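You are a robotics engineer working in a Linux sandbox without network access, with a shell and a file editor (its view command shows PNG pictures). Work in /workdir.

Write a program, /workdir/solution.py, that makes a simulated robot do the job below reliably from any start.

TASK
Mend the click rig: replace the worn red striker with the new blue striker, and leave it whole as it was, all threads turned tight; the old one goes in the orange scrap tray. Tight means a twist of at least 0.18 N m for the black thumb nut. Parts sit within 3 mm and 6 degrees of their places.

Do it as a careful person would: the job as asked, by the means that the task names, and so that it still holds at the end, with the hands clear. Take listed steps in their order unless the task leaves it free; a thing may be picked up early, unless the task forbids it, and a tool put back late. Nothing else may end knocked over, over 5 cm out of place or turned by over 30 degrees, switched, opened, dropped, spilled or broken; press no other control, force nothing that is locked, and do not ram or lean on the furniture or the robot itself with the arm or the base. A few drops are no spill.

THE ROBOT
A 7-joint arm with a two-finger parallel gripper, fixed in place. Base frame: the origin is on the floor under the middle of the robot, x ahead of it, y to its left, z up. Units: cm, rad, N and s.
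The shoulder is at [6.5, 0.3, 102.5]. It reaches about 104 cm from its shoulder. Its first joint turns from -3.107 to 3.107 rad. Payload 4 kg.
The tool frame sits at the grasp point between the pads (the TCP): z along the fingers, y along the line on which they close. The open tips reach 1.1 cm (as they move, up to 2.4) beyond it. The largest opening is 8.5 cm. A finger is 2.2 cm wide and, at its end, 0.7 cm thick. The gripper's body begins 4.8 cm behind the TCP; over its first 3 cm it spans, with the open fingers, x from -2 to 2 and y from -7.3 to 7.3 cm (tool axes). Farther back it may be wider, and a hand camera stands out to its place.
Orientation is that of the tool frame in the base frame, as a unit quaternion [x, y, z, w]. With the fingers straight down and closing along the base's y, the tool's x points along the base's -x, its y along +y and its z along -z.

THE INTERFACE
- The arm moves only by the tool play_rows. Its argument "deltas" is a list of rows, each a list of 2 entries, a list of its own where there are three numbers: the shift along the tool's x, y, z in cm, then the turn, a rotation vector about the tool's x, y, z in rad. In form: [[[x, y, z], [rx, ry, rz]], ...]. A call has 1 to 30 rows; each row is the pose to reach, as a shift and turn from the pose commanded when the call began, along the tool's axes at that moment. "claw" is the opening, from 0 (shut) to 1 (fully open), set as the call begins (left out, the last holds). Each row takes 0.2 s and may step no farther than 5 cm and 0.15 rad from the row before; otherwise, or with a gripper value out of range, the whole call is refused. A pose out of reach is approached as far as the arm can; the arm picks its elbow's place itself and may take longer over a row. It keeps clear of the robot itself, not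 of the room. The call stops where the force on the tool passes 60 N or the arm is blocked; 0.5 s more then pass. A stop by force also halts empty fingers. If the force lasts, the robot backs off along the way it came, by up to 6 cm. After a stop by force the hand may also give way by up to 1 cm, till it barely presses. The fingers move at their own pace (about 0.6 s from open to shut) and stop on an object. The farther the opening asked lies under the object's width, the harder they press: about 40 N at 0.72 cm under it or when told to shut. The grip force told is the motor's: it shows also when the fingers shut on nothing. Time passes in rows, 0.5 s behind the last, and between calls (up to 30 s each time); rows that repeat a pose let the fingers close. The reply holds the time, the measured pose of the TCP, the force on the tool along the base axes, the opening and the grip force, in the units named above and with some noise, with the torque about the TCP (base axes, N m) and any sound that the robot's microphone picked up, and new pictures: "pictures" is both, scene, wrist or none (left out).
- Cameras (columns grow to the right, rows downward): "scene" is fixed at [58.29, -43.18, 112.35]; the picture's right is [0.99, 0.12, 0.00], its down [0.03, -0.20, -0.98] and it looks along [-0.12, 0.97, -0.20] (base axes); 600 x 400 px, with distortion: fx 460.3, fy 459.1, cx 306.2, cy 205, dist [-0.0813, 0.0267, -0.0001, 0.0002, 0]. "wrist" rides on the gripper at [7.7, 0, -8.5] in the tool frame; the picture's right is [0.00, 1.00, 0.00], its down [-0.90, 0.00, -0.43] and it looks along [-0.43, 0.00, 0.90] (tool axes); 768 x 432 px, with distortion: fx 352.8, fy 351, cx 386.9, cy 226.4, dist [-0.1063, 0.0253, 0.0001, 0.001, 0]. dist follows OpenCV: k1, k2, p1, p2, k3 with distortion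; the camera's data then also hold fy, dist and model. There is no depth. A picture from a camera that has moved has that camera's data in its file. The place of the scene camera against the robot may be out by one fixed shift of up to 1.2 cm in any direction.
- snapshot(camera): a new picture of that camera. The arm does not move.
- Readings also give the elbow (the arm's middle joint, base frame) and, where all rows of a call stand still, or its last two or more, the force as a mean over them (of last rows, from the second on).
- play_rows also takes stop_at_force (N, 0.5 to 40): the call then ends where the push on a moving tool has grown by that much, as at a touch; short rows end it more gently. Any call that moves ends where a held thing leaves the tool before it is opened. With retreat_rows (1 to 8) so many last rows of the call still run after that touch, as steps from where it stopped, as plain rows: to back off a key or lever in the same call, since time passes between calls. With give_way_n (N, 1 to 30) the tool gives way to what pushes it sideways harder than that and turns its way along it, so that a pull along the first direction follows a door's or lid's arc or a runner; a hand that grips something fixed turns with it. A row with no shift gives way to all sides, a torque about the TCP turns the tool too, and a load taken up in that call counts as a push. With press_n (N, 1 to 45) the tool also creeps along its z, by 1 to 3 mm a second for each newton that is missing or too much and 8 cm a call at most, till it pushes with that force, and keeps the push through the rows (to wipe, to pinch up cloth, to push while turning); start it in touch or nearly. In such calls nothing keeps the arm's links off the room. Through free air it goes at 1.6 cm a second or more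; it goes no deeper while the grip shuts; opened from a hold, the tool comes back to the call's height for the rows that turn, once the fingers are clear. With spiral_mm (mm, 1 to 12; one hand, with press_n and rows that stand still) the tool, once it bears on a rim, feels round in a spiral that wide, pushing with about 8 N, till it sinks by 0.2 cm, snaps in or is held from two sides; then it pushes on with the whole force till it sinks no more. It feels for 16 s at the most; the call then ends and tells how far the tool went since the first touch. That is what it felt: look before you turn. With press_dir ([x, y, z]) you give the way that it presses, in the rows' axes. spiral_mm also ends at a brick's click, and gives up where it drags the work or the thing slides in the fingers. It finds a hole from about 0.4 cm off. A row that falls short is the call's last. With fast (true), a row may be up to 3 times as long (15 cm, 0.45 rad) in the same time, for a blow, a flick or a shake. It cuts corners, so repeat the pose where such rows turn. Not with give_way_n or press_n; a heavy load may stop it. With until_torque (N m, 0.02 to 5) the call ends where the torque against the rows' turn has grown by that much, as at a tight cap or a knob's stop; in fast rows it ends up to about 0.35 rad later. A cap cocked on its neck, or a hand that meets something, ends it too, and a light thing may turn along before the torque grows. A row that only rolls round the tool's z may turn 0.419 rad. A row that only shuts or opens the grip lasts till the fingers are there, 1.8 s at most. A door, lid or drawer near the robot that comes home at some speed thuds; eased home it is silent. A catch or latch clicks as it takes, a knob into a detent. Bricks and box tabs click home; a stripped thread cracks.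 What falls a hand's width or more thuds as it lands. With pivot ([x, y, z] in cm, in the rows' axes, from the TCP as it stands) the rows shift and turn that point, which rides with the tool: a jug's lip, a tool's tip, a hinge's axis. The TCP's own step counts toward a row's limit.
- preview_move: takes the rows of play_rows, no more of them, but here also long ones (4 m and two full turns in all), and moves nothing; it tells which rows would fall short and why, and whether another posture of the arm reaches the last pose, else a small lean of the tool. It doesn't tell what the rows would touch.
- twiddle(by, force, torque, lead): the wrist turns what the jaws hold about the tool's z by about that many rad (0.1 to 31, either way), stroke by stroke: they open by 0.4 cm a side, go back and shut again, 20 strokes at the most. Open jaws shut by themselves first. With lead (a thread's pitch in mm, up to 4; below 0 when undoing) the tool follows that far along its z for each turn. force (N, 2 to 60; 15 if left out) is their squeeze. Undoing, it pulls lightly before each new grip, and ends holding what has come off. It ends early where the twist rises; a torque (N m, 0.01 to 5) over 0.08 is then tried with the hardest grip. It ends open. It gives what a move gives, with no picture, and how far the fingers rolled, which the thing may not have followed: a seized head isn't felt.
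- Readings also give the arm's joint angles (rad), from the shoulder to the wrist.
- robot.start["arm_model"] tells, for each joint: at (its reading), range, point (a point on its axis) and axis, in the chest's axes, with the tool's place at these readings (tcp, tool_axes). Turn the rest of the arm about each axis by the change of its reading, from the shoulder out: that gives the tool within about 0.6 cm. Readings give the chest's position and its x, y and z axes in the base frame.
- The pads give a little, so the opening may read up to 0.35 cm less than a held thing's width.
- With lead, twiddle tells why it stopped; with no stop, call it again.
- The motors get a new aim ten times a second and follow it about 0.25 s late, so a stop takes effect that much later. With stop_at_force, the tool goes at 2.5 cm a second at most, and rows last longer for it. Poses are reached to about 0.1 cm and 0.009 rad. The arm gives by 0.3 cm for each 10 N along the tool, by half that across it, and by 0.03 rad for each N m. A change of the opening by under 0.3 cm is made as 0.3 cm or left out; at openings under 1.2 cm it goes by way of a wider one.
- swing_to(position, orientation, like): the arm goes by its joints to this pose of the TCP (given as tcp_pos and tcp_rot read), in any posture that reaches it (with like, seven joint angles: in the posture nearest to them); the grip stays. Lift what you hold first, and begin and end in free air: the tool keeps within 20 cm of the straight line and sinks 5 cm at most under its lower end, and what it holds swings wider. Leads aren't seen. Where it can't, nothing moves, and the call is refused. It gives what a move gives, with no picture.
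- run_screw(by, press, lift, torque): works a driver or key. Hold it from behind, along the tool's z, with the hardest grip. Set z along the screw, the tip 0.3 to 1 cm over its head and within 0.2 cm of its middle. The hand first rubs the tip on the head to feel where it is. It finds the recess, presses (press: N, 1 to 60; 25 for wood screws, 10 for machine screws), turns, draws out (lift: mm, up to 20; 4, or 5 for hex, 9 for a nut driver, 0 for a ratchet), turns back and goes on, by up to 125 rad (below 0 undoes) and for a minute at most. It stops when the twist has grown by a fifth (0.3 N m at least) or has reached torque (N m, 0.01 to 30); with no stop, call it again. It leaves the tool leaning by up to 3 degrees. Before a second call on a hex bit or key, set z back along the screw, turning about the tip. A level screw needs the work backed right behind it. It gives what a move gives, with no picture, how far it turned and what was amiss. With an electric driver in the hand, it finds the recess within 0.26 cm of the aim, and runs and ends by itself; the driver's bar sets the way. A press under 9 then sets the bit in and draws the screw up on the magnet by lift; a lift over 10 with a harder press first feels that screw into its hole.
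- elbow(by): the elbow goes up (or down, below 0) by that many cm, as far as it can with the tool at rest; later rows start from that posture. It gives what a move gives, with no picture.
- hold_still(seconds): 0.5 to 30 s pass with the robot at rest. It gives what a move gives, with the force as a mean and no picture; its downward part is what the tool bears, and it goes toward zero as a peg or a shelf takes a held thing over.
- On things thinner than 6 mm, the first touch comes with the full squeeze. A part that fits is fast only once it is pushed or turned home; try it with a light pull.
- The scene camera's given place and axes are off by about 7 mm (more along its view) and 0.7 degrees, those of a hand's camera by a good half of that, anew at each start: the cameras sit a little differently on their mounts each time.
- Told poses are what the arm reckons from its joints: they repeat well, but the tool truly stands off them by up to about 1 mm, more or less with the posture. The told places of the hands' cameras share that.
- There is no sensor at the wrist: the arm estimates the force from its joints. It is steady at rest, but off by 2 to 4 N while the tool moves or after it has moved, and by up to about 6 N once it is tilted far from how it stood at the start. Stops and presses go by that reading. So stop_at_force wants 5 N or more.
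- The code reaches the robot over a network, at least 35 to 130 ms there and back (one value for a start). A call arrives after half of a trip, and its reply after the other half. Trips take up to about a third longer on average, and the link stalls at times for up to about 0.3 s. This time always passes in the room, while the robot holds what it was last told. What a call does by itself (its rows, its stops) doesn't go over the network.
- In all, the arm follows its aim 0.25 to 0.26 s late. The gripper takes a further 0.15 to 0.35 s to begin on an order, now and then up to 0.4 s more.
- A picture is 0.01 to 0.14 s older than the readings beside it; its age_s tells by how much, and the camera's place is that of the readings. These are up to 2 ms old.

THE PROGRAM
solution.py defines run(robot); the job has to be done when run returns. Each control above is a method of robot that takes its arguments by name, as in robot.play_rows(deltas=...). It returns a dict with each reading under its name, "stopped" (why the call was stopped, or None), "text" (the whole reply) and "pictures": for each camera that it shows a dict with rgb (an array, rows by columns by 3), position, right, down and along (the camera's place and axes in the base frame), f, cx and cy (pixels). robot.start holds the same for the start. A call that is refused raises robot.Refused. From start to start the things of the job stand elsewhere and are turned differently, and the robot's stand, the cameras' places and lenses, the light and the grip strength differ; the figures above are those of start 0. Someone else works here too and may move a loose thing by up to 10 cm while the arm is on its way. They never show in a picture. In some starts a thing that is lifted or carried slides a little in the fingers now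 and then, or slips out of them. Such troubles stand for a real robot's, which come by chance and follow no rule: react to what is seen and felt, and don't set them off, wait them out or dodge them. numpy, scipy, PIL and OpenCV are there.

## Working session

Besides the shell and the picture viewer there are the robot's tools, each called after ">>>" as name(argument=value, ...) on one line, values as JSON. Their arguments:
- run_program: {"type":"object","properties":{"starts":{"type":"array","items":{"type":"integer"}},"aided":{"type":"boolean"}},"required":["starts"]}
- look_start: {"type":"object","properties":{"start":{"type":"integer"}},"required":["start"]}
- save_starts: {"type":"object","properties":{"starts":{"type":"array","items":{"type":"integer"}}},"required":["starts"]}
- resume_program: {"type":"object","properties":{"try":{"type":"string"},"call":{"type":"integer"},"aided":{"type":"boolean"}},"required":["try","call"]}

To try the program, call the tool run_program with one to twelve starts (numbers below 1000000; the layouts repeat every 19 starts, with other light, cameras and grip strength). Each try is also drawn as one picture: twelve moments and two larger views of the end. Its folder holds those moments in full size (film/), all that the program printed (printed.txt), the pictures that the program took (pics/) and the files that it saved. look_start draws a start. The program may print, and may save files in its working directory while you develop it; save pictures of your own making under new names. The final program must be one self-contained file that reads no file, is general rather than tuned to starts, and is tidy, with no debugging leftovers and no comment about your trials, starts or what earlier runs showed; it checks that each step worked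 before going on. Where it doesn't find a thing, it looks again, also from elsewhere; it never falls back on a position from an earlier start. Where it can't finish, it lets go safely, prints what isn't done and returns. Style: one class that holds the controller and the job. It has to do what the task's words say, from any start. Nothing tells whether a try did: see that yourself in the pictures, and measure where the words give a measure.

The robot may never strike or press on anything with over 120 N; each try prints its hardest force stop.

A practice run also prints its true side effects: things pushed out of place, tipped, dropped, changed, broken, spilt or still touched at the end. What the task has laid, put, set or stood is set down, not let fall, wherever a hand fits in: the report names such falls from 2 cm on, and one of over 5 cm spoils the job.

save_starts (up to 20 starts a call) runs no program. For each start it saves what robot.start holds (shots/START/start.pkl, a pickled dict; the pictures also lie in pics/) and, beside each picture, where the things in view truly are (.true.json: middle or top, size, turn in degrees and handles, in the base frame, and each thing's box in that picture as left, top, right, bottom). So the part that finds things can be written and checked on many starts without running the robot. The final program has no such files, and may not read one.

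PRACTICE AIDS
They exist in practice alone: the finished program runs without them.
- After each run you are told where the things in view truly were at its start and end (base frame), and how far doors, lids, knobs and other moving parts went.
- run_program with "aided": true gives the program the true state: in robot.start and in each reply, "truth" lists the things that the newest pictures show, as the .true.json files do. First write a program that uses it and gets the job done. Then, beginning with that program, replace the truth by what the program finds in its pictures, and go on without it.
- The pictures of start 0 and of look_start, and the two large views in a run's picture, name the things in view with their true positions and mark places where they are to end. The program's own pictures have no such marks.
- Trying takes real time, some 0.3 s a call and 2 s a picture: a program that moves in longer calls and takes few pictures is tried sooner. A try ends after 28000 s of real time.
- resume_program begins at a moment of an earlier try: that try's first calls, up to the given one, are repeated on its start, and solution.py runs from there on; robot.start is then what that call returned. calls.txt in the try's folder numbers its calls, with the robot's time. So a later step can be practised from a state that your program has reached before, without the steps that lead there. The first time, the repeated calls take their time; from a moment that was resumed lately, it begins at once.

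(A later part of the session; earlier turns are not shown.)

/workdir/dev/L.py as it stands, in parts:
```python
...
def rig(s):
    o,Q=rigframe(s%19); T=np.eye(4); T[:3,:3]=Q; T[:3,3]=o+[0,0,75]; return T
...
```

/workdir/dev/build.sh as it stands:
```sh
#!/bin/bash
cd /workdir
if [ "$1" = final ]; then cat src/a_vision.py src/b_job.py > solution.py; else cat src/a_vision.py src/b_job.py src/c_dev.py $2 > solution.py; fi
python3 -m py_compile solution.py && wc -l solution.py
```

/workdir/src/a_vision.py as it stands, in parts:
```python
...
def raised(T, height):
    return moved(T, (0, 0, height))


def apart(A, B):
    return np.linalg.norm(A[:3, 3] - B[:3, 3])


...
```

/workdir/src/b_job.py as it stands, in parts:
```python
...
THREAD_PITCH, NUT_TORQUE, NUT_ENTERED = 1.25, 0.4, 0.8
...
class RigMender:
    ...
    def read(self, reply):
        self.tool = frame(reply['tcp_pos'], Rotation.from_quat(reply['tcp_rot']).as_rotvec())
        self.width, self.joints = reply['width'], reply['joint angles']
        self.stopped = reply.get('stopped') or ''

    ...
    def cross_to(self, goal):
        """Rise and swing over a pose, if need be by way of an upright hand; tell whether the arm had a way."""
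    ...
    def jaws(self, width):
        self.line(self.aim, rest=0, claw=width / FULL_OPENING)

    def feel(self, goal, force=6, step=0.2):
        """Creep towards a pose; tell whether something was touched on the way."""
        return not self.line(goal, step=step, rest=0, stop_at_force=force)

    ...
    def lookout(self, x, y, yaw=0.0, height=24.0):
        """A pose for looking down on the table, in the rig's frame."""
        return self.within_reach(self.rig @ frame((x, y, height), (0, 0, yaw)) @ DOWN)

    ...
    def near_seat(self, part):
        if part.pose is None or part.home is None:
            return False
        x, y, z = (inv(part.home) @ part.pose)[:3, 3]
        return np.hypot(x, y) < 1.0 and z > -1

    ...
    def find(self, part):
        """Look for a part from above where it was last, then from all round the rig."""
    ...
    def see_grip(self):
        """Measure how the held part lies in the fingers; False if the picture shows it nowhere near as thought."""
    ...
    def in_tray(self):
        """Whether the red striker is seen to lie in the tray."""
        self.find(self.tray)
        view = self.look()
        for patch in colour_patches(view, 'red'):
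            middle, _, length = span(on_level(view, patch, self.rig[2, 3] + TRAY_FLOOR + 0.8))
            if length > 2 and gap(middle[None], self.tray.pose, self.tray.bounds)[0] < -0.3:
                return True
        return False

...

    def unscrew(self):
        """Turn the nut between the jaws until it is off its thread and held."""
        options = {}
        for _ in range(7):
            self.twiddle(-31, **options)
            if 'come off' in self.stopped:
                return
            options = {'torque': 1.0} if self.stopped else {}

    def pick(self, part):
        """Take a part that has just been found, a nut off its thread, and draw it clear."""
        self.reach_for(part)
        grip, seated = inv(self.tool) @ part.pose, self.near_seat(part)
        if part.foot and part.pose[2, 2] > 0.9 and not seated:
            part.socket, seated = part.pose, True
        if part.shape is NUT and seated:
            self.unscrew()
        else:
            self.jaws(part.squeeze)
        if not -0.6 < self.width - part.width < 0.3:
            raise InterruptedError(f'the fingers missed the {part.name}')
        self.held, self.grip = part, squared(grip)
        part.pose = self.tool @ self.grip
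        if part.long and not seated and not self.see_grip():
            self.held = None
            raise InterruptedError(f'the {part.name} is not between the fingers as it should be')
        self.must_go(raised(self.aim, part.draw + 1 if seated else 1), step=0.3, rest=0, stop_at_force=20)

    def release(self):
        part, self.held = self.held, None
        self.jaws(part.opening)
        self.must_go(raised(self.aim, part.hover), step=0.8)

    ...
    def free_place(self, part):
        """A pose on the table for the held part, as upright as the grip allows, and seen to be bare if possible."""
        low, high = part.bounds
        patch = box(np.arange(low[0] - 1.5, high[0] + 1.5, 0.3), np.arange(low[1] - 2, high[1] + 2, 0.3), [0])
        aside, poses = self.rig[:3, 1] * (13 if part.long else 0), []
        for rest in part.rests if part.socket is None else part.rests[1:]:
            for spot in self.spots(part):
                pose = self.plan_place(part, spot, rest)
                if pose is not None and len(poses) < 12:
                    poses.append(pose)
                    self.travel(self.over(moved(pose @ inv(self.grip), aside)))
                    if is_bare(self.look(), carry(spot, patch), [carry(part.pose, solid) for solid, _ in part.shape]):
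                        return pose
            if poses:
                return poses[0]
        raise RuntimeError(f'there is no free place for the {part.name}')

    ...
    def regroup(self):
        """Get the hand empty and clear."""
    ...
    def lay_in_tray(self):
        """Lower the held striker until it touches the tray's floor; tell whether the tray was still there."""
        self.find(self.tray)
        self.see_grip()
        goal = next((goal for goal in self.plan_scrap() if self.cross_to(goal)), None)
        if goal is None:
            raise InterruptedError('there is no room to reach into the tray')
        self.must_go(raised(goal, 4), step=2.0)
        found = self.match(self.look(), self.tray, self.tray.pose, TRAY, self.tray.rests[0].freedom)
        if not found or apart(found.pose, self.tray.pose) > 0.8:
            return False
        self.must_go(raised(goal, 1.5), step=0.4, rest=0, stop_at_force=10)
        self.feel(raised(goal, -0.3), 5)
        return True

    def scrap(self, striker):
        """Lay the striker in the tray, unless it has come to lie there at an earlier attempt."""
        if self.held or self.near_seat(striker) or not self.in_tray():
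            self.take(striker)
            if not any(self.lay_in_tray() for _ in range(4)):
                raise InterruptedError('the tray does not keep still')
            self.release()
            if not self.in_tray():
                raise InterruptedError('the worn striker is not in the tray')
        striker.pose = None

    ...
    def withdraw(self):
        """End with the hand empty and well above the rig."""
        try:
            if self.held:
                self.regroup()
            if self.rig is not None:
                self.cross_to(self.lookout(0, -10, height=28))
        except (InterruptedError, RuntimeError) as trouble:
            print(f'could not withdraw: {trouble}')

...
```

```bash
cd /workdir && python3 - <<'E'
p='src/b_job.py'; s=open(p).read()
def rep(a,b):
    global s
    assert s.count(a)==1,(s.count(a),a); s=s.replace(a,b)
rep('''    def unscrew(self):
        """Turn the nut between the jaws until it is off its thread and held."""
        options = {}
''','''    def unscrew(self, nut):
        """Turn the nut between the jaws until it is off its thread and held; one that sits high may just lift off."""
        if nut.pose[2, 3] - nut.home[2, 3] > NUT_ENTERED - 0.3:
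            self.jaws(0)
            if not self.feel(raised(self.aim, 0.8), step=0.1):
                return
        options = {}
''')
rep("            self.unscrew()\n","            self.unscrew(part)\n")
rep("raise RuntimeError(f'there is no free place for the {part.name}')","raise InterruptedError(f'there is no free place for the {part.name}')")
rep('''        self.find(self.tray)
        self.see_grip()
        goal = next(''','''        self.see_grip()
        goal = next(''')
rep('''        if not found or apart(found.pose, self.tray.pose) > 0.8:
            return False
''','''        if not found or apart(found.pose, self.tray.pose) > 0.8:
            self.find(self.tray)
            return False
''')
rep("        if self.held or self.near_seat(striker) or not self.in_tray():\n","        if self.held or not self.in_tray():\n")
rep('''        """End with the hand empty and well above the rig."""
        try:
            if self.held:
                self.regroup()
''','''        """End with the hand empty and well above the rig; a part that cannot be parked is set down by feel."""
        try:
            if self.held:
                self.regroup()
            if self.held:
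                self.cross_to(self.lookout(*self.held.spot))
                self.feel(raised(self.aim, self.rig[2, 3] - self.aim[2, 3]), 8, step=0.5)
                self.release()
''')
open(p,'w').write(s)
E
dev/build.sh dev; awk 'length>120{print FILENAME": "FNR": "length}' src/a_vision.py src/b_job.py; sed -n '/pick worn/,/step 8/p' runs/014_start305/trace.txt | cut -c1-150; cat dev/t6.py
```

```text
1328 solution.py
--- pick worn striker
[160] play_ t=649.9 [ 0.42  0.01 24.01] y-0.0 w=3.43 Fz=-1.9 claw=0.40 
[161] swing t=650.9 [-1.61  0.05 22.76] y-0.0 w=3.43 Fz=-2.5  
[162] play_ t=652.5 [-1.66 -0.02 15.13] y-0.0 w=3.43 Fz=0.2  
[163] snap wrist
      fit m0.96 n26
    match worn striker [-1.6  -0.01  4.06] y-0.0 
[164] play_ t=653.5 [-1.63  0.02 14.35] y-0.0 w=3.43 Fz=0.8  
[165] play_ t=656.7 [-1.6  -0.01 10.12] y-0.0 w=3.43 Fz=-0.3 stop_at_force=10.00 
[166] play_ t=657.8 [-1.6  -0.01 10.12] y-0.0 w=1.61 Fz=-0.4 claw=0.00 
[167] play_ t=660.6 [-1.6   0.03 13.37] y-0.0 w=1.61 Fz=-1.7 stop_at_force=20.00 
--- find scrap tray
[168] play_ t=662.1 [-1.62 -0.06 25.27] y-0.0 w=1.61 Fz=-3.3  
[169] swing t=664.2 [-24.16   4.06  25.2 ] y-0.0 w=1.61 Fz=-1.2  
[170] hold_ t=665.3 [-24.08   4.07  25.24] y-0.0 w=1.61 Fz=-1.1 seconds=0.50 
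[171] snap wrist
      fit m0.92 n104
    match scrap tray [-26.09   4.09   0.  ] y0.0 
[172] snap wrist
      fit m0.82 n14
      fit m0.82 n14
    grip True [0.   0.03 6.02] p0.1 
[173] swing t=670.0 [-27.71   2.52  25.17] y45.0 w=1.61 Fz=-1.5  
[174] play_ t=672.6 [-27.66   2.58   7.61] y45.1 w=1.61 Fz=0.5  
[175] snap wrist
      fit m0.86 n90
    match scrap tray [-25.88   4.15   0.  ] y-0.2 
[176] play_ t=674.7 [-27.66   2.53   5.13] y45.2 w=1.61 Fz=0.1 stop_at_force=10.00 
[177] play_ t=677.3 [-27.72   2.54   3.54] y44.9 w=1.61 Fz=3.1 stop_at_force=5.00 
--- release 
[178] play_ t=678.9 [-27.75   2.53   3.52] y45.1 w=3.43 Fz=-1.3 claw=0.40 
[179] play_ t=681.0 [-27.67   2.52   8.36] y45.1 w=3.43 Fz=-2.1  
--- find scrap tray
[180] play_ t=682.8 [-27.58   2.55  22.75] y45.1 w=3.43 Fz=-2.2  
[181] swing t=687.4 [-24.03   4.1   24.06] y-0.0 w=3.43 Fz=-1.9  
[182] hold_ t=688.4 [-24.05   4.09  24.03] y0.1 w=3.43 Fz=-1.9 seconds=0.50 
[183] snap wrist
      fit m0.91 n106
    match scrap tray [-26.1    4.12   0.  ] y0.0 
[184] snap wrist
=== step 8 put_on new striker call 184
exec(open('/workdir/dev/L.py').read())
from multiprocessing import Pool
def job(s):
    rng=np.random.default_rng(s)
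    r=_R(); r.start=pickle.load(open(f'/workdir/shots/{s}/start.pkl','rb')); m=RigMender(r); m.rig=rig(s)
    m.find=lambda p:None; m.sight=lambda v,p:None
    m.take_stock([]); m.tray.pose=m.rig@frame((-26,4,0)); m.spare.pose=m.spare.socket=m.rig@frame((22,4,SPARE_Z))
    for part,x,z in ((m.worn,-1.6,STRIKER_Z),(m.buffer,-1.6,BUFFER_Z),(m.good,1.6,STRIKER_Z),(m.good_buffer,1.6,BUFFER_Z)): part.pose=part.home=m.rig@frame((x,0,z))
    m.worn.socket=m.spare.home=m.worn.home; m.buffer.spot=m.worn.spot=m.spare.spot=(-15,-11.5)
    m.travel=lambda g:None; m.look=lambda:None; globals()['is_bare']=lambda *a:True
    out=[]
    def cycle(part):
        log=''
        for _ in range(6):
            g=m.plan_grip(part,part.pose)
            if g is None: return log+'!nogrip'
            m.held=part; m.grip=squared(inv(g)@part.pose); kind=resting(part,part.pose)[0].kind
            log+=kind[0].upper() if g[2,2]>-0.9 else kind[0]
            if m.held_upright(): return log
            if part is m.worn: return log+('T' if next(m.plan_scrap(),None) is not None else '!tray')
            p=m.plan_place(part,part.socket,part.rests[0]) if part.socket is not None else None
            try: part.pose=p if p is not None else m.free_place(part)
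            except RuntimeError: return log+'!noplace'
            m.held=None
        return log+'!loop'
    for part in m.nuts+[m.bar,m.block,m.buffer]:
        g=m.plan_grip(part,part.pose); m.held=part; m.grip=squared(inv(g)@part.pose); part.pose=m.free_place(part); m.held=None
        out.append(str((inv(m.rig)@part.pose)[:2,3].round(0).astype(int).tolist()).replace(' ',''))
    for part,k in ((m.nuts[0],1),(m.nuts[1],2),(m.buffer,1),(m.spare,1),(m.worn,1)):
        keep=part.pose; res=[]
        for _ in range(3):
            while True:
                S=m.rig@frame((rng.uniform(-25,25),rng.uniform(-19,5),0),(0,0,rng.uniform(0,7)))
                if min(gap(carry(S,[(0,0,.5)]),*b)[0] for b in m.obstacles(part)[1:])>(4.5 if k==1 and part.draw>2 else 2): break
            part.pose=S@part.rests[k].at; res.append(cycle(part)); m.held=None
        part.pose=keep; out.append(','.join(res))
    return f'{s} '+' | '.join(out)
t=time.time()
with Pool(2) as p:
    for l in p.imap(job,range(19)): print(l)
print(time.time()-t)
```

```bash
cd /workdir && sed -i 's/except RuntimeError: return log/except InterruptedError: return log/' dev/t6.py && nproc && timeout 560 python3 dev/t6.py 2>&1 | cut -c1-200
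```

```text
2
0 [-24,-12] | [18,-12] | [0,-18] | [0,-12] | [-15,-12] | !nogrip,Ls,Ls | ULs,ULs,ULs | lLs,lLs,lLs | Ls,Ls,lLs | lT,LT,lT
1 [-24,-12] | [18,-12] | [0,-18] | [0,-12] | [-15,-11] | Ls,lLs,Ls | ULs,ULs,ULs | Ls,Ls,lLs | lLs,Ls,lLs | LT,lT,lT
2 [-24,-12] | [18,-12] | [0,-18] | [0,-12] | [-15,-12] | lLs,Ls,lLs | ULs,ULs,ULs | lLs,lLs,Ls | Ls,lLs,Ls | LT,LT,lT
3 [-24,-12] | [18,-12] | [0,-18] | [0,-12] | [-15,-11] | Ls,Ls,Ls | ULs,ULs,ULs | Ls,Ls,!nogrip | lLs,Ls,Ls | lT,lT,lT
4 [-24,-12] | [18,-12] | [0,-18] | [0,-12] | [-15,-12] | lLs,Ls,lLs | ULs,ULs,ULs | lLs,Ls,Ls | lLs,lLs,Ls | LT,LT,lT
5 [-24,-12] | [18,-12] | [0,-18] | [0,-12] | [-15,-12] | lLs,lLs,lLs | ULs,ULs,ULs | lLs,Ls,Ls | lLs,lLs,lLs | LT,lT,lT
6 [-24,-12] | [18,-12] | [0,-18] | [0,-12] | [-15,-12] | Ls,lLs,Ls | ULs,ULs,ULs | Ls,Ls,Ls | lLs,lLs,lLs | lT,lT,LT
7 [-24,-12] | [18,-12] | [0,-18] | [0,-12] | [-15,-12] | Ls,lLs,Ls | ULs,ULs,ULs | lLs,lLs,lLs | lLs,lLs,Ls | LT,lT,LT
8 [-24,-12] | [18,-12] | [0,-18] | [0,-12] | [-15,-12] | lLs,!nogrip,Ls | ULs,ULs,ULs | !nogrip,lLs,Ls | Ls,Ls,lLs | lT,LT,lT
9 [-24,-12] | [18,-12] | [0,-18] | [0,-12] | [-15,-12] | lLs,lLs,lLs | ULs,ULs,ULs | Ls,Ls,lLs | lLs,Ls,lLs | lT,LT,lT
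10 [-24,-12] | [18,-12] | [0,-19] | [0,-12] | [-15,-12] | Ls,lLs,Ls | ULs,ULs,ULs | lLs,lLs,lLs | lLs,lLs,Ls | lT,lT,lT
11 [-24,-12] | [18,-12] | [0,-18] | [0,-12] | [-15,-12] | lLs,Ls,Ls | ULs,ULs,ULs | lLs,Ls,!nogrip | lLs,Ls,Ls | lT,lT,lT
12 [-24,-12] | [18,-12] | [0,-18] | [0,-12] | [-15,-12] | lLs,Ls,!nogrip | ULs,ULs,ULs | lLs,lLs,Ls | lLs,Ls,lLs | lT,LT,lT
13 [-24,-12] | [18,-12] | [0,-18] | [0,-12] | [-15,-12] | lLs,Ls,Ls | ULs,ULs,ULs | lLs,lLs,lLs | lLs,lLs,Ls | LT,lT,lT
14 [-24,-12] | [18,-12] | [0,-18] | [0,-12] | [-15,-12] | lLs,lLs,lLs | ULs,ULs,ULs | lLs,lLs,lLs | Ls,Ls,Ls | LT,LT,lT
15 [-24,-12] | [18,-12] | [0,-18] | [0,-12] | [-15,-12] | lLs,Ls,lLs | ULs,uULs,ULs | lLs,lLs,Ls | lLs,lLs,lLs | LT,LT,lT
16 [-24,-11] | [18,-11] | [0,-18] | [0,-11] | [-15,-11] | lLs,Ls,lLs | ULs,ULs,ULs | !nogrip,lLs,lLs | Ls,lLs,Ls | LT,lT,LT
17 [-24,-12] | [18,-12] | [0,-18] | [0,-12] | [-15,-12] | lLs,lLs,lLs | ULs,ULs,ULs | lLs,lLs,lLs | Ls,lLs,lLs | LT,lT,lT
18 [-24,-12] | [18,-12] | [0,-18] | [0,-12] | [-15,-12] | lLs,Ls,lLs | ULs,ULs,ULs | Ls,Ls,lLs | lLs,lLs,Ls | LT,lT,LT
93.47926783561707
```

```bash
cd /workdir && dev/build.sh dev && grep -c "DROP" solution.py; rm -rf dev/src_020; cp -r src dev/src_020
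```

```text
1328 solution.py
0
```

>>> run_program(starts=[418,419,420,421,422,423,424,425,426,427,430,433])

```text
start 418: the program ran to its end; ended at 1308 s after 329 calls; force stops 0; side effects: none; picture: runs/020_start418/film.png
truly, at the start (base frame, cm): new blue striker middle [71.8, 17.3, 79.0], turned -45.0 degrees; blue striker middle [54.5, 28.9, 82.4], turned -45.0 degrees; orange buffer middle [52.3, 31.2, 85.5], turned -45.0 degrees; orange buffer middle [54.5, 28.9, 85.5], turned -45.0 degrees; white coil block middle [53.4, 30.1, 87.7], turned -45.0 degrees; yellow clamp bar middle [53.4, 30.1, 89.3], turned -45.0 degrees; black thumb nut middle [47.2, 36.3, 90.4], turned -45.0 degrees; black thumb nut middle [59.6, 23.8, 90.4], turned -45.0 degrees; worn red striker middle [52.3, 31.2, 82.4], turned -45.0 degrees; orange scrap tray top [37.8, 51.3, 75.4], turned -45.0 degrees
truly, at the end (base frame, cm): new blue striker middle [52.2, 31.2, 82.4], turned -45.0 degrees; blue striker middle [54.5, 28.9, 82.4], turned -45.0 degrees; orange buffer middle [52.3, 31.2, 85.5], turned -45.0 degrees; orange buffer middle [54.5, 28.9, 85.5], turned -45.0 degrees; white coil block middle [53.4, 30.0, 87.7], turned -45.0 degrees; yellow clamp bar middle [53.4, 30.0, 89.3], turned -45.0 degrees; black thumb nut middle [47.2, 36.3, 90.4], turned 37.0 degrees; black thumb nut middle [59.6, 23.8, 90.4], turned -9.0 degrees; worn red striker middle [36.8, 51.4, 76.2], turned -91.0 degrees; orange scrap tray top [37.8, 51.3, 75.4], turned -45.0 degrees; scroll wheel middle [54.0, 30.7, 78.6], turned to -0.0 degrees (shut 0.0, open 360.0); right mouse button middle [53.3, 32.5, 78.9], turned to -0.0 degrees (shut 0.0, open 1.0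); left mouse button middle [55.9, 30.0, 78.9], turned to -0.0 degrees (shut 0.0, open 1.0); finished mouse middle [56.5, 33.1, 78.1], turned -45.0 degrees; white palm cover middle [59.2, 35.9, 78.6], turned -45.0 degrees; orange scrap tray middle [37.8, 51.3, 76.2], turned -45.0 degrees
truly, parts that move: scroll wheel turns from 0 (shut) to 360 (open) degrees: -0 at the start, -0 to -0 on the way, -0 at the end; left mouse button turns from 0 (shut) to 1 (open) degrees: -0 at the start, -0 to -0 on the way, -0 at the end; right mouse button turns from 0 (shut) to 1 (open) degrees: -0 at the start, -0 to -0 on the way, -0 at the end; yellow speed button slides from 0 (shut) to 1 (open) mm: -0 at the start, -0 to -0 on the way, -0 at the end; yellow thumb button slides from 0 (shut) to 1 (open) mm: -0 at the start, -0 to -0 on the way, -0 at the end
the rig is mended and the worn striker lies in the tray

start 419: the program ran to its end; ended at 1334 s after 341 calls; force stops 0; side effects: none; picture: runs/020_start419/film.png
truly, at the start (base frame, cm): new blue striker middle [58.0, -43.5, 79.0], turned -90.0 degrees; blue striker middle [54.0, -23.1, 82.4], turned -90.0 degrees; orange buffer middle [54.0, -19.9, 85.5], turned -90.0 degrees; orange buffer middle [54.0, -23.1, 85.5], turned -90.0 degrees; white coil block middle [54.0, -21.5, 87.7], turned -90.0 degrees; yellow clamp bar middle [54.0, -21.5, 89.3], turned -90.0 degrees; black thumb nut middle [54.0, -12.7, 90.4], turned -90.0 degrees; black thumb nut middle [54.0, -30.3, 90.4], turned -90.0 degrees; worn red striker middle [54.0, -19.9, 82.4], turned -90.0 degrees; orange scrap tray top [58.0, 4.5, 75.4], turned -90.0 degrees; left mouse button middle [55.7, -23.3, 78.9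], turned to -0.0 degrees (shut 0.0, open 1.0); right mouse button middle [55.7, -19.7, 78.9], turned to -0.0 degrees (shut 0.0, open 1.0); finished mouse middle [58.4, -21.5, 78.1], turned -90.0 degrees; white palm cover middle [62.2, -21.5, 78.6], turned -90.0 degrees
truly, at the end (base frame, cm): new blue striker middle [54.0, -19.9, 82.4], turned -90.0 degrees; blue striker middle [54.0, -23.1, 82.4], turned -90.0 degrees; orange buffer middle [54.0, -20.0, 85.5], turned -90.0 degrees; orange buffer middle [54.0, -23.1, 85.5], turned -90.0 degrees; white coil block middle [54.0, -21.5, 87.7], turned -90.0 degrees; yellow clamp bar middle [54.0, -21.5, 89.3], turned -90.0 degrees; black thumb nut middle [54.0, -12.7, 90.4], turned -32.0 degrees; black thumb nut middle [54.0, -30.3, 90.4], turned -74.0 degrees; worn red striker middle [57.6, 5.2, 76.2], turned -134.0 degrees; orange scrap tray top [58.0, 4.5, 75.4], turned -90.0 degrees; right mouse button middle [55.7, -19.7, 78.9], turned to -0.0 degrees (shut 0.0, open 1.0); left mouse button middle [55.7, -23.3, 78.9], turned to -0.0 degrees (shut 0.0, open 1.0); finished mouse middle [58.4, -21.5, 78.1], turned -90.0 degrees; white palm cover middle [62.2, -21.5, 78.6], turned -90.0 degrees; orange scrap tray middle [58.0, 4.5, 76.2], turned -90.0 degrees; leaflet middle [81.3, -30.0, 88.3], turned -99.0 degrees
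truly, parts that move: left mouse button turns from 0 (shut) to 1 (open) degrees: -0 at the start, -0 to -0 on the way, -0 at the end; right mouse button turns from 0 (shut) to 1 (open) degrees: -0 at the start, -0 to -0 on the way, -0 at the end; yellow speed button slides from 0 (shut) to 1 (open) mm: -0 at the start, -0 to -0 on the way, -0 at the end; yellow thumb button slides from 0 (shut) to 1 (open) mm: -0 at the start, -0 to -0 on the way, -0 at the end; scroll wheel turns from 0 (shut) to 360 (open) degrees: -0 at the start, -0 to -0 on the way, -0 at the end
the rig is mended and the worn striker lies in the tray

start 420: the program ran to its end; ended at 1315 s after 333 calls; force stops 0; side effects: none; picture: runs/020_start420/film.png
truly, at the start (base frame, cm): new blue striker middle [71.8, 17.3, 79.0], turned -45.0 degrees; blue striker middle [54.5, 28.9, 82.4], turned -45.0 degrees; orange buffer middle [52.3, 31.2, 85.5], turned -45.0 degrees; orange buffer middle [54.5, 28.9, 85.5], turned -45.0 degrees; white coil block middle [53.4, 30.1, 87.7], turned -45.0 degrees; yellow clamp bar middle [53.4, 30.1, 89.3], turned -45.0 degrees; black thumb nut middle [47.2, 36.3, 90.4], turned -45.0 degrees; black thumb nut middle [59.6, 23.8, 90.4], turned -45.0 degrees; worn red striker middle [52.3, 31.2, 82.4], turned -45.0 degrees; orange scrap tray top [37.8, 51.3, 75.4], turned -45.0 degrees
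truly, at the end (base frame, cm): new blue striker middle [52.3, 31.2, 82.4], turned -45.0 degrees; blue striker middle [54.5, 28.9, 82.4], turned -45.0 degrees; white coil block middle [53.4, 30.1, 87.7], turned -45.0 degrees; yellow clamp bar middle [53.5, 30.1, 89.3], turned -45.0 degrees; black thumb nut middle [47.2, 36.3, 90.4], turned 39.0 degrees; black thumb nut middle [59.6, 23.8, 90.4], turned -14.0 degrees; worn red striker middle [36.8, 52.4, 76.2], turned 85.0 degrees; orange scrap tray top [37.9, 51.3, 75.4], turned -45.0 degrees; right mouse button middle [53.3, 32.5, 78.9], turned to -0.0 degrees (shut 0.0, open 1.0); left mouse button middle [55.9, 30.0, 78.9], turned to -0.0 degrees (shut 0.0, open 1.0); finished mouse middle [56.5, 33.1, 78.1], turned -45.0 degrees; white palm cover middle [59.2, 35.9, 78.6], turned -45.0 degrees; orange scrap tray middle [37.9, 51.3, 76.2], turned -45.0 degrees; leaflet middle [66.4, 56.4, 88.3], turned -40.0 degrees
truly, parts that move: left mouse button turns from 0 (shut) to 1 (open) degrees: -0 at the start, -0 to -0 on the way, -0 at the end; yellow speed button slides from 0 (shut) to 1 (open) mm: -0 at the start, -0 to -0 on the way, -0 at the end; right mouse button turns from 0 (shut) to 1 (open) degrees: -0 at the start, -0 to -0 on the way, -0 at the end; yellow thumb button slides from 0 (shut) to 1 (open) mm: -0 at the start, -0 to -0 on the way, -0 at the end; scroll wheel turns from 0 (shut) to 360 (open) degrees: -0 at the start, -0 to -0 on the way, -0 at the end
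the rig is mended and the worn striker lies in the tray

start 421: the program ran to its end; ended at 1366 s after 365 calls; force stops 0; side effects: none; picture: runs/020_start421/film.png
truly, at the start (base frame, cm): new blue striker middle [68.0, -43.5, 79.0], turned -90.0 degrees; blue striker middle [64.0, -23.1, 82.4], turned -90.0 degrees; orange buffer middle [64.0, -19.9, 85.5], turned -90.0 degrees; orange buffer middle [64.0, -23.1, 85.5], turned -90.0 degrees; white coil block middle [64.0, -21.5, 87.7], turned -90.0 degrees; yellow clamp bar middle [64.0, -21.5, 89.3], turned -90.0 degrees; black thumb nut middle [64.0, -12.7, 90.4], turned -90.0 degrees; black thumb nut middle [64.0, -30.3, 90.4], turned -90.0 degrees; worn red striker middle [64.0, -19.9, 82.4], turned -90.0 degrees; orange scrap tray top [68.0, 4.5, 75.4], turned -90.0 degrees
truly, at the end (base frame, cm): new blue striker middle [64.0, -19.9, 82.4], turned -60.0 degrees; blue striker middle [64.0, -23.1, 82.4], turned -90.0 degrees; orange buffer middle [64.0, -19.9, 85.5], turned -90.0 degrees; orange buffer middle [64.0, -23.1, 85.5], turned -90.0 degrees; white coil block middle [64.0, -21.6, 87.7], turned -90.0 degrees; yellow clamp bar middle [64.0, -21.5, 89.3], turned -90.0 degrees; black thumb nut middle [64.0, -12.7, 90.4], turned -31.0 degrees; black thumb nut middle [64.0, -30.3, 90.4], turned -75.0 degrees; worn red striker middle [67.9, 6.0, 76.2], turned 43.0 degrees; orange scrap tray top [68.0, 4.5, 75.4], turned -90.0 degrees; right mouse button middle [65.7, -19.7, 78.9], turned to -0.0 degrees (shut 0.0, open 1.0); left mouse button middle [65.7, -23.3, 78.9], turned to -0.0 degrees (shut 0.0, open 1.0); finished mouse middle [68.3, -21.5, 78.1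], turned -90.0 degrees; white palm cover middle [72.2, -21.5, 78.6], turned -90.0 degrees; orange scrap tray middle [68.0, 4.5, 76.2], turned -90.0 degrees
truly, parts that move: left mouse button turns from 0 (shut) to 1 (open) degrees: -0 at the start, -0 to -0 on the way, -0 at the end; right mouse button turns from 0 (shut) to 1 (open) degrees: -0 at the start, -0 to -0 on the way, -0 at the end; yellow speed button slides from 0 (shut) to 1 (open) mm: -0 at the start, -0 to -0 on the way, -0 at the end; yellow thumb button slides from 0 (shut) to 1 (open) mm: -0 at the start, -0 to -0 on the way, -0 at the end; scroll wheel turns from 0 (shut) to 360 (open) degrees: -0 at the start, -0 to -0 on the way, -0 at the end
trying again: the clamp bar slipped out of the fingers
trying again: the clamp bar slipped out of the fingers
the rig is mended and the worn striker lies in the tray

start 422: the program ran to its end; ended at 1367 s after 362 calls; force stops 0; side effects: none; picture: runs/020_start422/film.png
truly, at the start (base frame, cm): new blue striker middle [48.5, 63.0, 79.0], turned 0.0 degrees; blue striker middle [28.1, 59.0, 82.4], turned 0.0 degrees; orange buffer middle [24.9, 59.0, 85.5], turned 0.0 degrees; orange buffer middle [28.1, 59.0, 85.5], turned 0.0 degrees; white coil block middle [26.5, 59.0, 87.7], turned 0.0 degrees; yellow clamp bar middle [26.5, 59.0, 89.3], turned 0.0 degrees; black thumb nut middle [17.7, 59.0, 90.4], turned 0.0 degrees; black thumb nut middle [35.3, 59.0, 90.4], turned 0.0 degrees; worn red striker middle [24.9, 59.0, 82.4], turned 0.0 degrees; orange scrap tray top [0.5, 63.0, 75.4], turned 0.0 degrees
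truly, at the end (base frame, cm): new blue striker middle [24.9, 59.0, 82.4], turned 15.0 degrees; blue striker middle [28.1, 59.0, 82.4], turned 0.0 degrees; orange buffer middle [25.0, 59.0, 85.5], turned 0.0 degrees; orange buffer middle [28.1, 59.0, 85.5], turned 0.0 degrees; white coil block middle [26.6, 59.0, 87.7], turned 0.0 degrees; yellow clamp bar middle [26.5, 59.0, 89.3], turned 0.0 degrees; black thumb nut middle [17.7, 59.0, 90.4], turned 62.0 degrees; black thumb nut middle [35.3, 59.0, 90.4], turned -43.0 degrees; worn red striker middle [0.6, 62.8, 76.2], turned -135.0 degrees; orange scrap tray top [0.5, 63.0, 75.4], turned 0.0 degrees; right mouse button middle [24.7, 60.7, 78.9], turned to -0.0 degrees (shut 0.0, open 1.0); left mouse button middle [28.3, 60.7, 78.9], turned to -0.0 degrees (shut 0.0, open 1.0); finished mouse middle [26.5, 63.3, 78.1], turned 0.0 degrees; white palm cover middle [26.5, 67.2, 78.6], turned 0.0 degrees; orange scrap tray middle [0.5, 63.0, 76.2], turned 0.0 degrees
truly, parts that move: yellow speed button slides from 0 (shut) to 1 (open) mm: -0 at the start, -0 to -0 on the way, -0 at the end; left mouse button turns from 0 (shut) to 1 (open) degrees: -0 at the start, -0 to -0 on the way, -0 at the end; right mouse button turns from 0 (shut) to 1 (open) degrees: -0 at the start, -0 to -0 on the way, -0 at the end; yellow thumb button slides from 0 (shut) to 1 (open) mm: -0 at the start, -0 to -0 on the way, -0 at the end; scroll wheel turns from 0 (shut) to 360 (open) degrees: -0 at the start, -0 to -0 on the way, -0 at the end
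trying again: the right thumb nut slipped out of the fingers
the rig is mended and the worn striker lies in the tray

start 423: the program ran to its end; ended at 1355 s after 336 calls; force stops 0; side effects: none; picture: runs/020_start423/film.png
truly, at the start (base frame, cm): new blue striker middle [48.5, 63.0, 79.0], turned 0.0 degrees; blue striker middle [28.1, 59.0, 82.4], turned 0.0 degrees; orange buffer middle [28.1, 59.0, 85.5], turned 0.0 degrees; white coil block middle [26.5, 59.0, 87.7], turned 0.0 degrees; yellow clamp bar middle [26.5, 59.0, 89.3], turned 0.0 degrees; black thumb nut middle [17.7, 59.0, 90.4], turned 0.0 degrees; black thumb nut middle [35.3, 59.0, 90.4], turned 0.0 degrees; worn red striker middle [24.9, 59.0, 82.4], turned 0.0 degrees; orange scrap tray top [0.5, 63.0, 75.4], turned 0.0 degrees
truly, at the end (base frame, cm): new blue striker middle [24.9, 59.0, 82.4], turned 15.0 degrees; blue striker middle [28.1, 59.0, 82.4], turned 0.0 degrees; orange buffer middle [28.1, 59.0, 85.5], turned 0.0 degrees; white coil block middle [26.6, 59.0, 87.7], turned 0.0 degrees; yellow clamp bar middle [26.6, 59.0, 89.3], turned 0.0 degrees; black thumb nut middle [17.7, 59.0, 90.4], turned 61.0 degrees; black thumb nut middle [35.3, 59.0, 90.4], turned 19.0 degrees; worn red striker middle [1.2, 62.3, 76.2], turned 45.0 degrees; orange scrap tray top [0.5, 63.0, 75.4], turned 0.0 degrees; left mouse button middle [28.3, 60.7, 78.9], turned to -0.0 degrees (shut 0.0, open 1.0); right mouse button middle [24.7, 60.7, 78.9], turned to -0.0 degrees (shut 0.0, open 1.0); yellow speed button middle [26.5, 62.4, 79.6], slid to -0.0 (shut 0.0, open 0.1); finished mouse middle [26.5, 63.3, 78.1], turned 0.0 degrees; white palm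 cover middle [26.5, 67.2, 78.6], turned 0.0 degrees; orange scrap tray middle [0.5, 63.0, 76.2], turned 0.0 degrees
truly, parts that move: left mouse button turns from 0 (shut) to 1 (open) degrees: -0 at the start, -0 to -0 on the way, -0 at the end; yellow speed button slides from 0 (shut) to 1 (open) mm: -0 at the start, -0 to -0 on the way, -0 at the end; right mouse button turns from 0 (shut) to 1 (open) degrees: -0 at the start, -0 to -0 on the way, -0 at the end; yellow thumb button slides from 0 (shut) to 1 (open) mm: -0 at the start, -0 to -0 on the way, -0 at the end; scroll wheel turns from 0 (shut) to 360 (open) degrees: -0 at the start, -0 to -0 on the way, -0 at the end
the rig is mended and the worn striker lies in the tray

start 424: the program ran to its end; ended at 1353 s after 349 calls; force stops 0; side effects: none; picture: runs/020_start424/film.png
truly, at the start (base frame, cm): new blue striker middle [71.8, 17.3, 79.0], turned -45.0 degrees; blue striker middle [54.5, 28.9, 82.4], turned -45.0 degrees; orange buffer middle [52.3, 31.2, 85.5], turned -45.0 degrees; orange buffer middle [54.5, 28.9, 85.5], turned -45.0 degrees; white coil block middle [53.4, 30.1, 87.7], turned -45.0 degrees; yellow clamp bar middle [53.4, 30.1, 89.3], turned -45.0 degrees; black thumb nut middle [47.2, 36.3, 90.4], turned -45.0 degrees; black thumb nut middle [59.6, 23.8, 90.4], turned -45.0 degrees; worn red striker middle [52.3, 31.2, 82.4], turned -45.0 degrees; orange scrap tray top [37.8, 51.3, 75.4], turned -45.0 degrees
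truly, at the end (base frame, cm): new blue striker middle [52.3, 31.2, 82.4], turned -45.0 degrees; blue striker middle [54.5, 28.9, 82.4], turned -45.0 degrees; orange buffer middle [52.3, 31.2, 85.5], turned -45.0 degrees; orange buffer middle [54.5, 28.9, 85.5], turned -45.0 degrees; white coil block middle [53.5, 30.1, 87.7], turned -45.0 degrees; yellow clamp bar middle [53.4, 30.0, 89.3], turned -45.0 degrees; black thumb nut middle [47.2, 36.3, 90.4], turned 37.0 degrees; black thumb nut middle [59.6, 23.8, 90.4], turned -7.0 degrees; worn red striker middle [36.7, 51.9, 76.2], turned 89.0 degrees; orange scrap tray top [37.9, 51.3, 75.4], turned -45.0 degrees; left mouse button middle [55.9, 30.0, 78.9], turned to -0.0 degrees (shut 0.0, open 1.0); right mouse button middle [53.3, 32.5, 78.9], turned to -0.0 degrees (shut 0.0, open 1.0); finished mouse middle [56.5, 33.1, 78.1], turned -45.0 degrees; white palm cover middle [59.2, 35.9, 78.6], turned -45.0 degrees; orange scrap tray middle [37.9, 51.3, 76.2], turned -45.0 degrees
truly, parts that move: left mouse button turns from 0 (shut) to 1 (open) degrees: -0 at the start, -0 to -0 on the way, -0 at the end; right mouse button turns from 0 (shut) to 1 (open) degrees: -0 at the start, -0 to -0 on the way, -0 at the end; yellow speed button slides from 0 (shut) to 1 (open) mm: -0 at the start, -0 to -0 on the way, -0 at the end; yellow thumb button slides from 0 (shut) to 1 (open) mm: -0 at the start, -0 to -0 on the way, -0 at the end; scroll wheel turns from 0 (shut) to 360 (open) degrees: -0 at the start, -0 to -0 on the way, -0 at the end
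trying again: the fingers missed the clamp bar
the rig is mended and the worn striker lies in the tray

start 425: the program ran to its end; ended at 1748 s after 364 calls; force stops 0; side effects: none; picture: runs/020_start425/film.png
truly, at the start (base frame, cm): new blue striker middle [71.8, 17.3, 79.0], turned -45.0 degrees; blue striker middle [54.5, 28.9, 82.4], turned -45.0 degrees; orange buffer middle [52.3, 31.2, 85.5], turned -45.0 degrees; orange buffer middle [54.5, 28.9, 85.5], turned -45.0 degrees; white coil block middle [53.4, 30.1, 87.7], turned -45.0 degrees; yellow clamp bar middle [53.4, 30.1, 89.3], turned -45.0 degrees; black thumb nut middle [47.2, 36.3, 90.4], turned -45.0 degrees; black thumb nut middle [59.6, 23.8, 90.4], turned -45.0 degrees; worn red striker middle [52.3, 31.2, 82.4], turned -45.0 degrees; orange scrap tray top [37.8, 51.3, 75.4], turned -45.0 degrees
truly, at the end (base frame, cm): new blue striker middle [52.3, 31.2, 82.4], turned -45.0 degrees; blue striker middle [54.5, 28.9, 82.4], turned -45.0 degrees; orange buffer middle [52.3, 31.2, 85.5], turned -45.0 degrees; orange buffer middle [54.5, 28.9, 85.5], turned -45.0 degrees; white coil block middle [53.3, 30.1, 87.7], turned -46.0 degrees; yellow clamp bar middle [53.4, 30.0, 89.3], turned -46.0 degrees; black thumb nut middle [47.2, 36.3, 90.4], turned 131.0 degrees; black thumb nut middle [59.6, 23.8, 90.4], turned -9.0 degrees; worn red striker middle [37.0, 52.0, 76.2], turned 89.0 degrees; orange scrap tray top [37.9, 51.3, 75.4], turned -45.0 degrees; scroll wheel middle [54.0, 30.7, 78.6], turned to -0.0 degrees (shut 0.0, open 360.0); right mouse button middle [53.3, 32.5, 78.9], turned to -0.0 degrees (shut 0.0, open 1.0); left mouse button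 middle [55.9, 30.0, 78.9], turned to -0.0 degrees (shut 0.0, open 1.0); finished mouse middle [56.5, 33.1, 78.1], turned -45.0 degrees; white palm cover middle [59.2, 35.9, 78.6], turned -45.0 degrees; orange scrap tray middle [37.9, 51.3, 76.2], turned -45.0 degrees
truly, parts that move: left mouse button turns from 0 (shut) to 1 (open) degrees: -0 at the start, -0 to -0 on the way, -0 at the end; scroll wheel turns from 0 (shut) to 360 (open) degrees: -0 at the start, -0 to -0 on the way, -0 at the end; right mouse button turns from 0 (shut) to 1 (open) degrees: -0 at the start, -0 to -0 on the way, -0 at the end; yellow speed button slides from 0 (shut) to 1 (open) mm: -0 at the start, -0 to -0 on the way, -0 at the end; yellow thumb button slides from 0 (shut) to 1 (open) mm: -0 at the start, -0 to -0 on the way, -0 at the end
trying again: the nut is not between the fingers
the rig is mended and the worn striker lies in the tray

start 426: the program ran to its end; ended at 849 s after 283 calls; force stops 0; side effects: rig buffer on the floor; picture: runs/020_start426/film.png
truly, at the start (base frame, cm): new blue striker middle [71.8, 17.3, 79.0], turned -45.0 degrees; blue striker middle [54.5, 28.9, 82.4], turned -45.0 degrees; orange buffer middle [52.3, 31.2, 85.5], turned -45.0 degrees; orange buffer middle [54.5, 28.9, 85.5], turned -45.0 degrees; white coil block middle [53.4, 30.1, 87.7], turned -45.0 degrees; yellow clamp bar middle [53.4, 30.1, 89.3], turned -45.0 degrees; black thumb nut middle [47.2, 36.3, 90.4], turned -45.0 degrees; black thumb nut middle [59.6, 23.8, 90.4], turned -45.0 degrees; worn red striker middle [52.3, 31.2, 82.4], turned -45.0 degrees; orange scrap tray top [37.8, 51.3, 75.4], turned -45.0 degrees
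truly, at the end (base frame, cm): new blue striker middle [52.3, 31.2, 82.4], turned -45.0 degrees; blue striker middle [54.5, 28.9, 82.4], turned -45.0 degrees; orange buffer middle [54.5, 28.9, 85.5], turned -45.0 degrees; white coil block middle [45.3, 22.0, 76.3], turned -45.0 degrees; yellow clamp bar middle [40.4, 16.9, 75.3], turned -45.0 degrees; black thumb nut middle [28.3, 39.0, 75.8], turned 45.0 degrees; black thumb nut middle [58.0, 9.2, 75.8], turned -2.0 degrees; worn red striker middle [37.5, 51.4, 76.2], turned 90.0 degrees; orange scrap tray top [37.9, 51.3, 75.4], turned -45.0 degrees; scroll wheel middle [54.0, 30.7, 78.6], turned to -0.0 degrees (shut 0.0, open 360.0); right mouse button middle [53.3, 32.5, 78.9], turned to -0.0 degrees (shut 0.0, open 1.0); left mouse button middle [55.9, 30.0, 78.9], turned to -0.0 degrees (shut 0.0, open 1.0); yellow speed button middle [55.8, 32.4, 79.6], slid to -0.0 (shut 0.0, open 0.1); yellow thumb button middle [57.8, 30.1, 78.4], slid to -0.0 (shut 0.0, open 0.1); frosted light guide middle [57.2, 33.9, 79.0], turned -45.0 degrees; finished mouse middle [56.5, 33.1, 78.1], turned -45.0 degrees
truly, parts that move: left mouse button turns from 0 (shut) to 1 (open) degrees: -0 at the start, -0 to -0 on the way, -0 at the end; scroll wheel turns from 0 (shut) to 360 (open) degrees: -0 at the start, -0 to -0 on the way, -0 at the end; right mouse button turns from 0 (shut) to 1 (open) degrees: -0 at the start, -0 to -0 on the way, -0 at the end; yellow speed button slides from 0 (shut) to 1 (open) mm: -0 at the start, -0 to -0 on the way, -0 at the end; yellow thumb button slides from 0 (shut) to 1 (open) mm: -0 at the start, -0 to -0 on the way, -0 at the end
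trying again: the buffer slipped out of the fingers
stopped: the buffer is nowhere to be seen. Not done: put on the buffer; put on the coil block; put on the clamp bar; tighten the left thumb nut; tighten the right thumb nut

start 427: the program ran to its end; ended at 1314 s after 329 calls; force stops 0; side effects: none; picture: runs/020_start427/film.png
truly, at the start (base frame, cm): new blue striker middle [71.8, 17.3, 79.0], turned -45.0 degrees; blue striker middle [54.5, 28.9, 82.4], turned -45.0 degrees; white coil block middle [53.4, 30.1, 87.7], turned -45.0 degrees; yellow clamp bar middle [53.4, 30.1, 89.3], turned -45.0 degrees; black thumb nut middle [47.2, 36.3, 90.4], turned -45.0 degrees; black thumb nut middle [59.6, 23.8, 90.4], turned -45.0 degrees; worn red striker middle [52.3, 31.2, 82.4], turned -45.0 degrees; orange scrap tray top [37.8, 51.3, 75.4], turned -45.0 degrees
truly, at the end (base frame, cm): new blue striker middle [52.2, 31.2, 82.4], turned -45.0 degrees; blue striker middle [54.5, 28.9, 82.4], turned -45.0 degrees; white coil block middle [53.4, 30.0, 87.7], turned -45.0 degrees; yellow clamp bar middle [53.4, 30.0, 89.3], turned -45.0 degrees; black thumb nut middle [47.2, 36.3, 90.4], turned 24.0 degrees; black thumb nut middle [59.6, 23.8, 90.4], turned -9.0 degrees; worn red striker middle [37.1, 51.4, 76.2], turned 97.0 degrees; orange scrap tray top [37.9, 51.3, 75.4], turned -45.0 degrees; right mouse button middle [53.3, 32.5, 78.9], turned to -0.0 degrees (shut 0.0, open 1.0); left mouse button middle [55.9, 30.0, 78.9], turned to -0.0 degrees (shut 0.0, open 1.0); yellow speed button middle [55.8, 32.4, 79.6], slid to -0.0 (shut 0.0, open 0.1); finished mouse middle [56.5, 33.1, 78.1], turned -45.0 degrees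; white palm cover middle [59.2, 35.9, 78.6], turned -45.0 degrees; orange scrap tray middle [37.9, 51.3, 76.2], turned -45.0 degrees; leaflet middle [65.4, 55.0, 88.3], turned -48.0 degrees
truly, parts that move: left mouse button turns from 0 (shut) to 1 (open) degrees: -0 at the start, -0 to -0 on the way, -0 at the end; yellow speed button slides from 0 (shut) to 1 (open) mm: -0 at the start, -0 to -0 on the way, -0 at the end; right mouse button turns from 0 (shut) to 1 (open) degrees: -0 at the start, -0 to -0 on the way, -0 at the end; yellow thumb button slides from 0 (shut) to 1 (open) mm: -0 at the start, -0 to -0 on the way, -0 at the end; scroll wheel turns from 0 (shut) to 360 (open) degrees: -0 at the start, -0 to -0 on the way, -0 at the end
the rig is mended and the worn striker lies in the tray

start 430: the program ran to its end; ended at 1336 s after 344 calls; force stops 0; side effects: none; picture: runs/020_start430/film.png
truly, at the start (base frame, cm): new blue striker middle [68.2, 20.9, 79.0], turned -45.0 degrees; blue striker middle [51.0, 32.5, 82.4], turned -45.0 degrees; orange buffer middle [48.7, 34.7, 85.5], turned -45.0 degrees; orange buffer middle [51.0, 32.5, 85.5], turned -45.0 degrees; white coil block middle [49.9, 33.6, 87.7], turned -45.0 degrees; yellow clamp bar middle [49.9, 33.6, 89.3], turned -45.0 degrees; black thumb nut middle [43.6, 39.8, 90.4], turned -45.0 degrees; black thumb nut middle [56.1, 27.4, 90.4], turned -45.0 degrees; worn red striker middle [48.7, 34.7, 82.4], turned -45.0 degrees; orange scrap tray top [34.3, 54.8, 75.4], turned -45.0 degrees; left mouse button middle [52.3, 33.5, 78.9], turned to -0.0 degrees (shut 0.0, open 1.0)
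truly, at the end (base frame, cm): new blue striker middle [48.7, 34.7, 82.4], turned -45.0 degrees; blue striker middle [51.0, 32.5, 82.4], turned -45.0 degrees; orange buffer middle [48.6, 34.7, 85.5], turned -45.0 degrees; orange buffer middle [51.0, 32.5, 85.5], turned -45.0 degrees; white coil block middle [49.9, 33.6, 87.7], turned -45.0 degrees; yellow clamp bar middle [49.8, 33.5, 89.3], turned -45.0 degrees; black thumb nut middle [43.6, 39.8, 90.4], turned 29.0 degrees; black thumb nut middle [56.1, 27.4, 90.4], turned -18.0 degrees; worn red striker middle [33.2, 55.3, 76.2], turned 89.0 degrees; orange scrap tray top [34.3, 54.8, 75.4], turned -45.0 degrees; left mouse button middle [52.3, 33.5, 78.9], turned to -0.0 degrees (shut 0.0, open 1.0); right mouse button middle [49.8, 36.1, 78.9], turned to -0.0 degrees (shut 0.0, open 1.0); finished mouse middle [52.9, 36.7, 78.1], turned -45.0 degrees; white palm cover middle [55.7, 39.4, 78.6], turned -45.0 degrees; orange scrap tray middle [34.3, 54.8, 76.2], turned -45.0 degrees
truly, parts that move: left mouse button turns from 0 (shut) to 1 (open) degrees: -0 at the start, -0 to -0 on the way, -0 at the end; right mouse button turns from 0 (shut) to 1 (open) degrees: -0 at the start, -0 to -0 on the way, -0 at the end; yellow speed button slides from 0 (shut) to 1 (open) mm: -0 at the start, -0 to -0 on the way, -0 at the end; yellow thumb button slides from 0 (shut) to 1 (open) mm: -0 at the start, -0 to -0 on the way, -0 at the end; scroll wheel turns from 0 (shut) to 360 (open) degrees: -0 at the start, -0 to -0 on the way, -0 at the end
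trying again: the clamp bar slipped out of the fingers
the rig is mended and the worn striker lies in the tray

start 433: the program ran to its end; ended at 1340 s after 352 calls; force stops 0; side effects: none; picture: runs/020_start433/film.png
truly, at the start (base frame, cm): new blue striker middle [71.8, 17.3, 79.0], turned -45.0 degrees; blue striker middle [54.5, 28.9, 82.4], turned -45.0 degrees; orange buffer middle [52.3, 31.2, 85.5], turned -45.0 degrees; orange buffer middle [54.5, 28.9, 85.5], turned -45.0 degrees; white coil block middle [53.4, 30.1, 87.7], turned -45.0 degrees; yellow clamp bar middle [53.4, 30.1, 89.3], turned -45.0 degrees; black thumb nut middle [47.2, 36.3, 90.4], turned -45.0 degrees; black thumb nut middle [59.6, 23.8, 90.4], turned -45.0 degrees; worn red striker middle [52.3, 31.2, 82.4], turned -45.0 degrees; orange scrap tray top [37.8, 51.3, 75.4], turned -45.0 degrees
truly, at the end (base frame, cm): new blue striker middle [52.3, 31.2, 82.4], turned -45.0 degrees; blue striker middle [54.5, 28.9, 82.4], turned -45.0 degrees; orange buffer middle [52.2, 31.2, 85.5], turned -23.0 degrees; orange buffer middle [54.5, 28.9, 85.5], turned -45.0 degrees; white coil block middle [53.5, 30.1, 87.7], turned -45.0 degrees; yellow clamp bar middle [53.5, 30.0, 89.3], turned -45.0 degrees; black thumb nut middle [47.2, 36.3, 90.4], turned 12.0 degrees; black thumb nut middle [59.6, 23.8, 90.4], turned -43.0 degrees; worn red striker middle [37.0, 52.2, 76.2], turned 87.0 degrees; orange scrap tray top [37.9, 51.3, 75.4], turned -45.0 degrees; right mouse button middle [53.3, 32.5, 78.9], turned to -0.0 degrees (shut 0.0, open 1.0); left mouse button middle [55.9, 30.0, 78.9], turned to -0.0 degrees (shut 0.0, open 1.0); finished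 mouse middle [56.5, 33.1, 78.1], turned -45.0 degrees; white palm cover middle [59.2, 35.9, 78.6], turned -45.0 degrees; orange scrap tray middle [37.9, 51.3, 76.2], turned -45.0 degrees; leaflet middle [79.0, 48.0, 88.3], turned -63.0 degrees
truly, parts that move: left mouse button turns from 0 (shut) to 1 (open) degrees: -0 at the start, -0 to -0 on the way, -0 at the end; right mouse button turns from 0 (shut) to 1 (open) degrees: -0 at the start, -0 to -0 on the way, -0 at the end; yellow speed button slides from 0 (shut) to 1 (open) mm: -0 at the start, -0 to -0 on the way, -0 at the end; yellow thumb button slides from 0 (shut) to 1 (open) mm: -0 at the start, -0 to -0 on the way, -0 at the end; scroll wheel turns from 0 (shut) to 360 (open) degrees: -0 at the start, -0 to -0 on the way, -0 at the end
trying again: the right thumb nut slipped out of the fingers
the rig is mended and the worn striker lies in the tray
```

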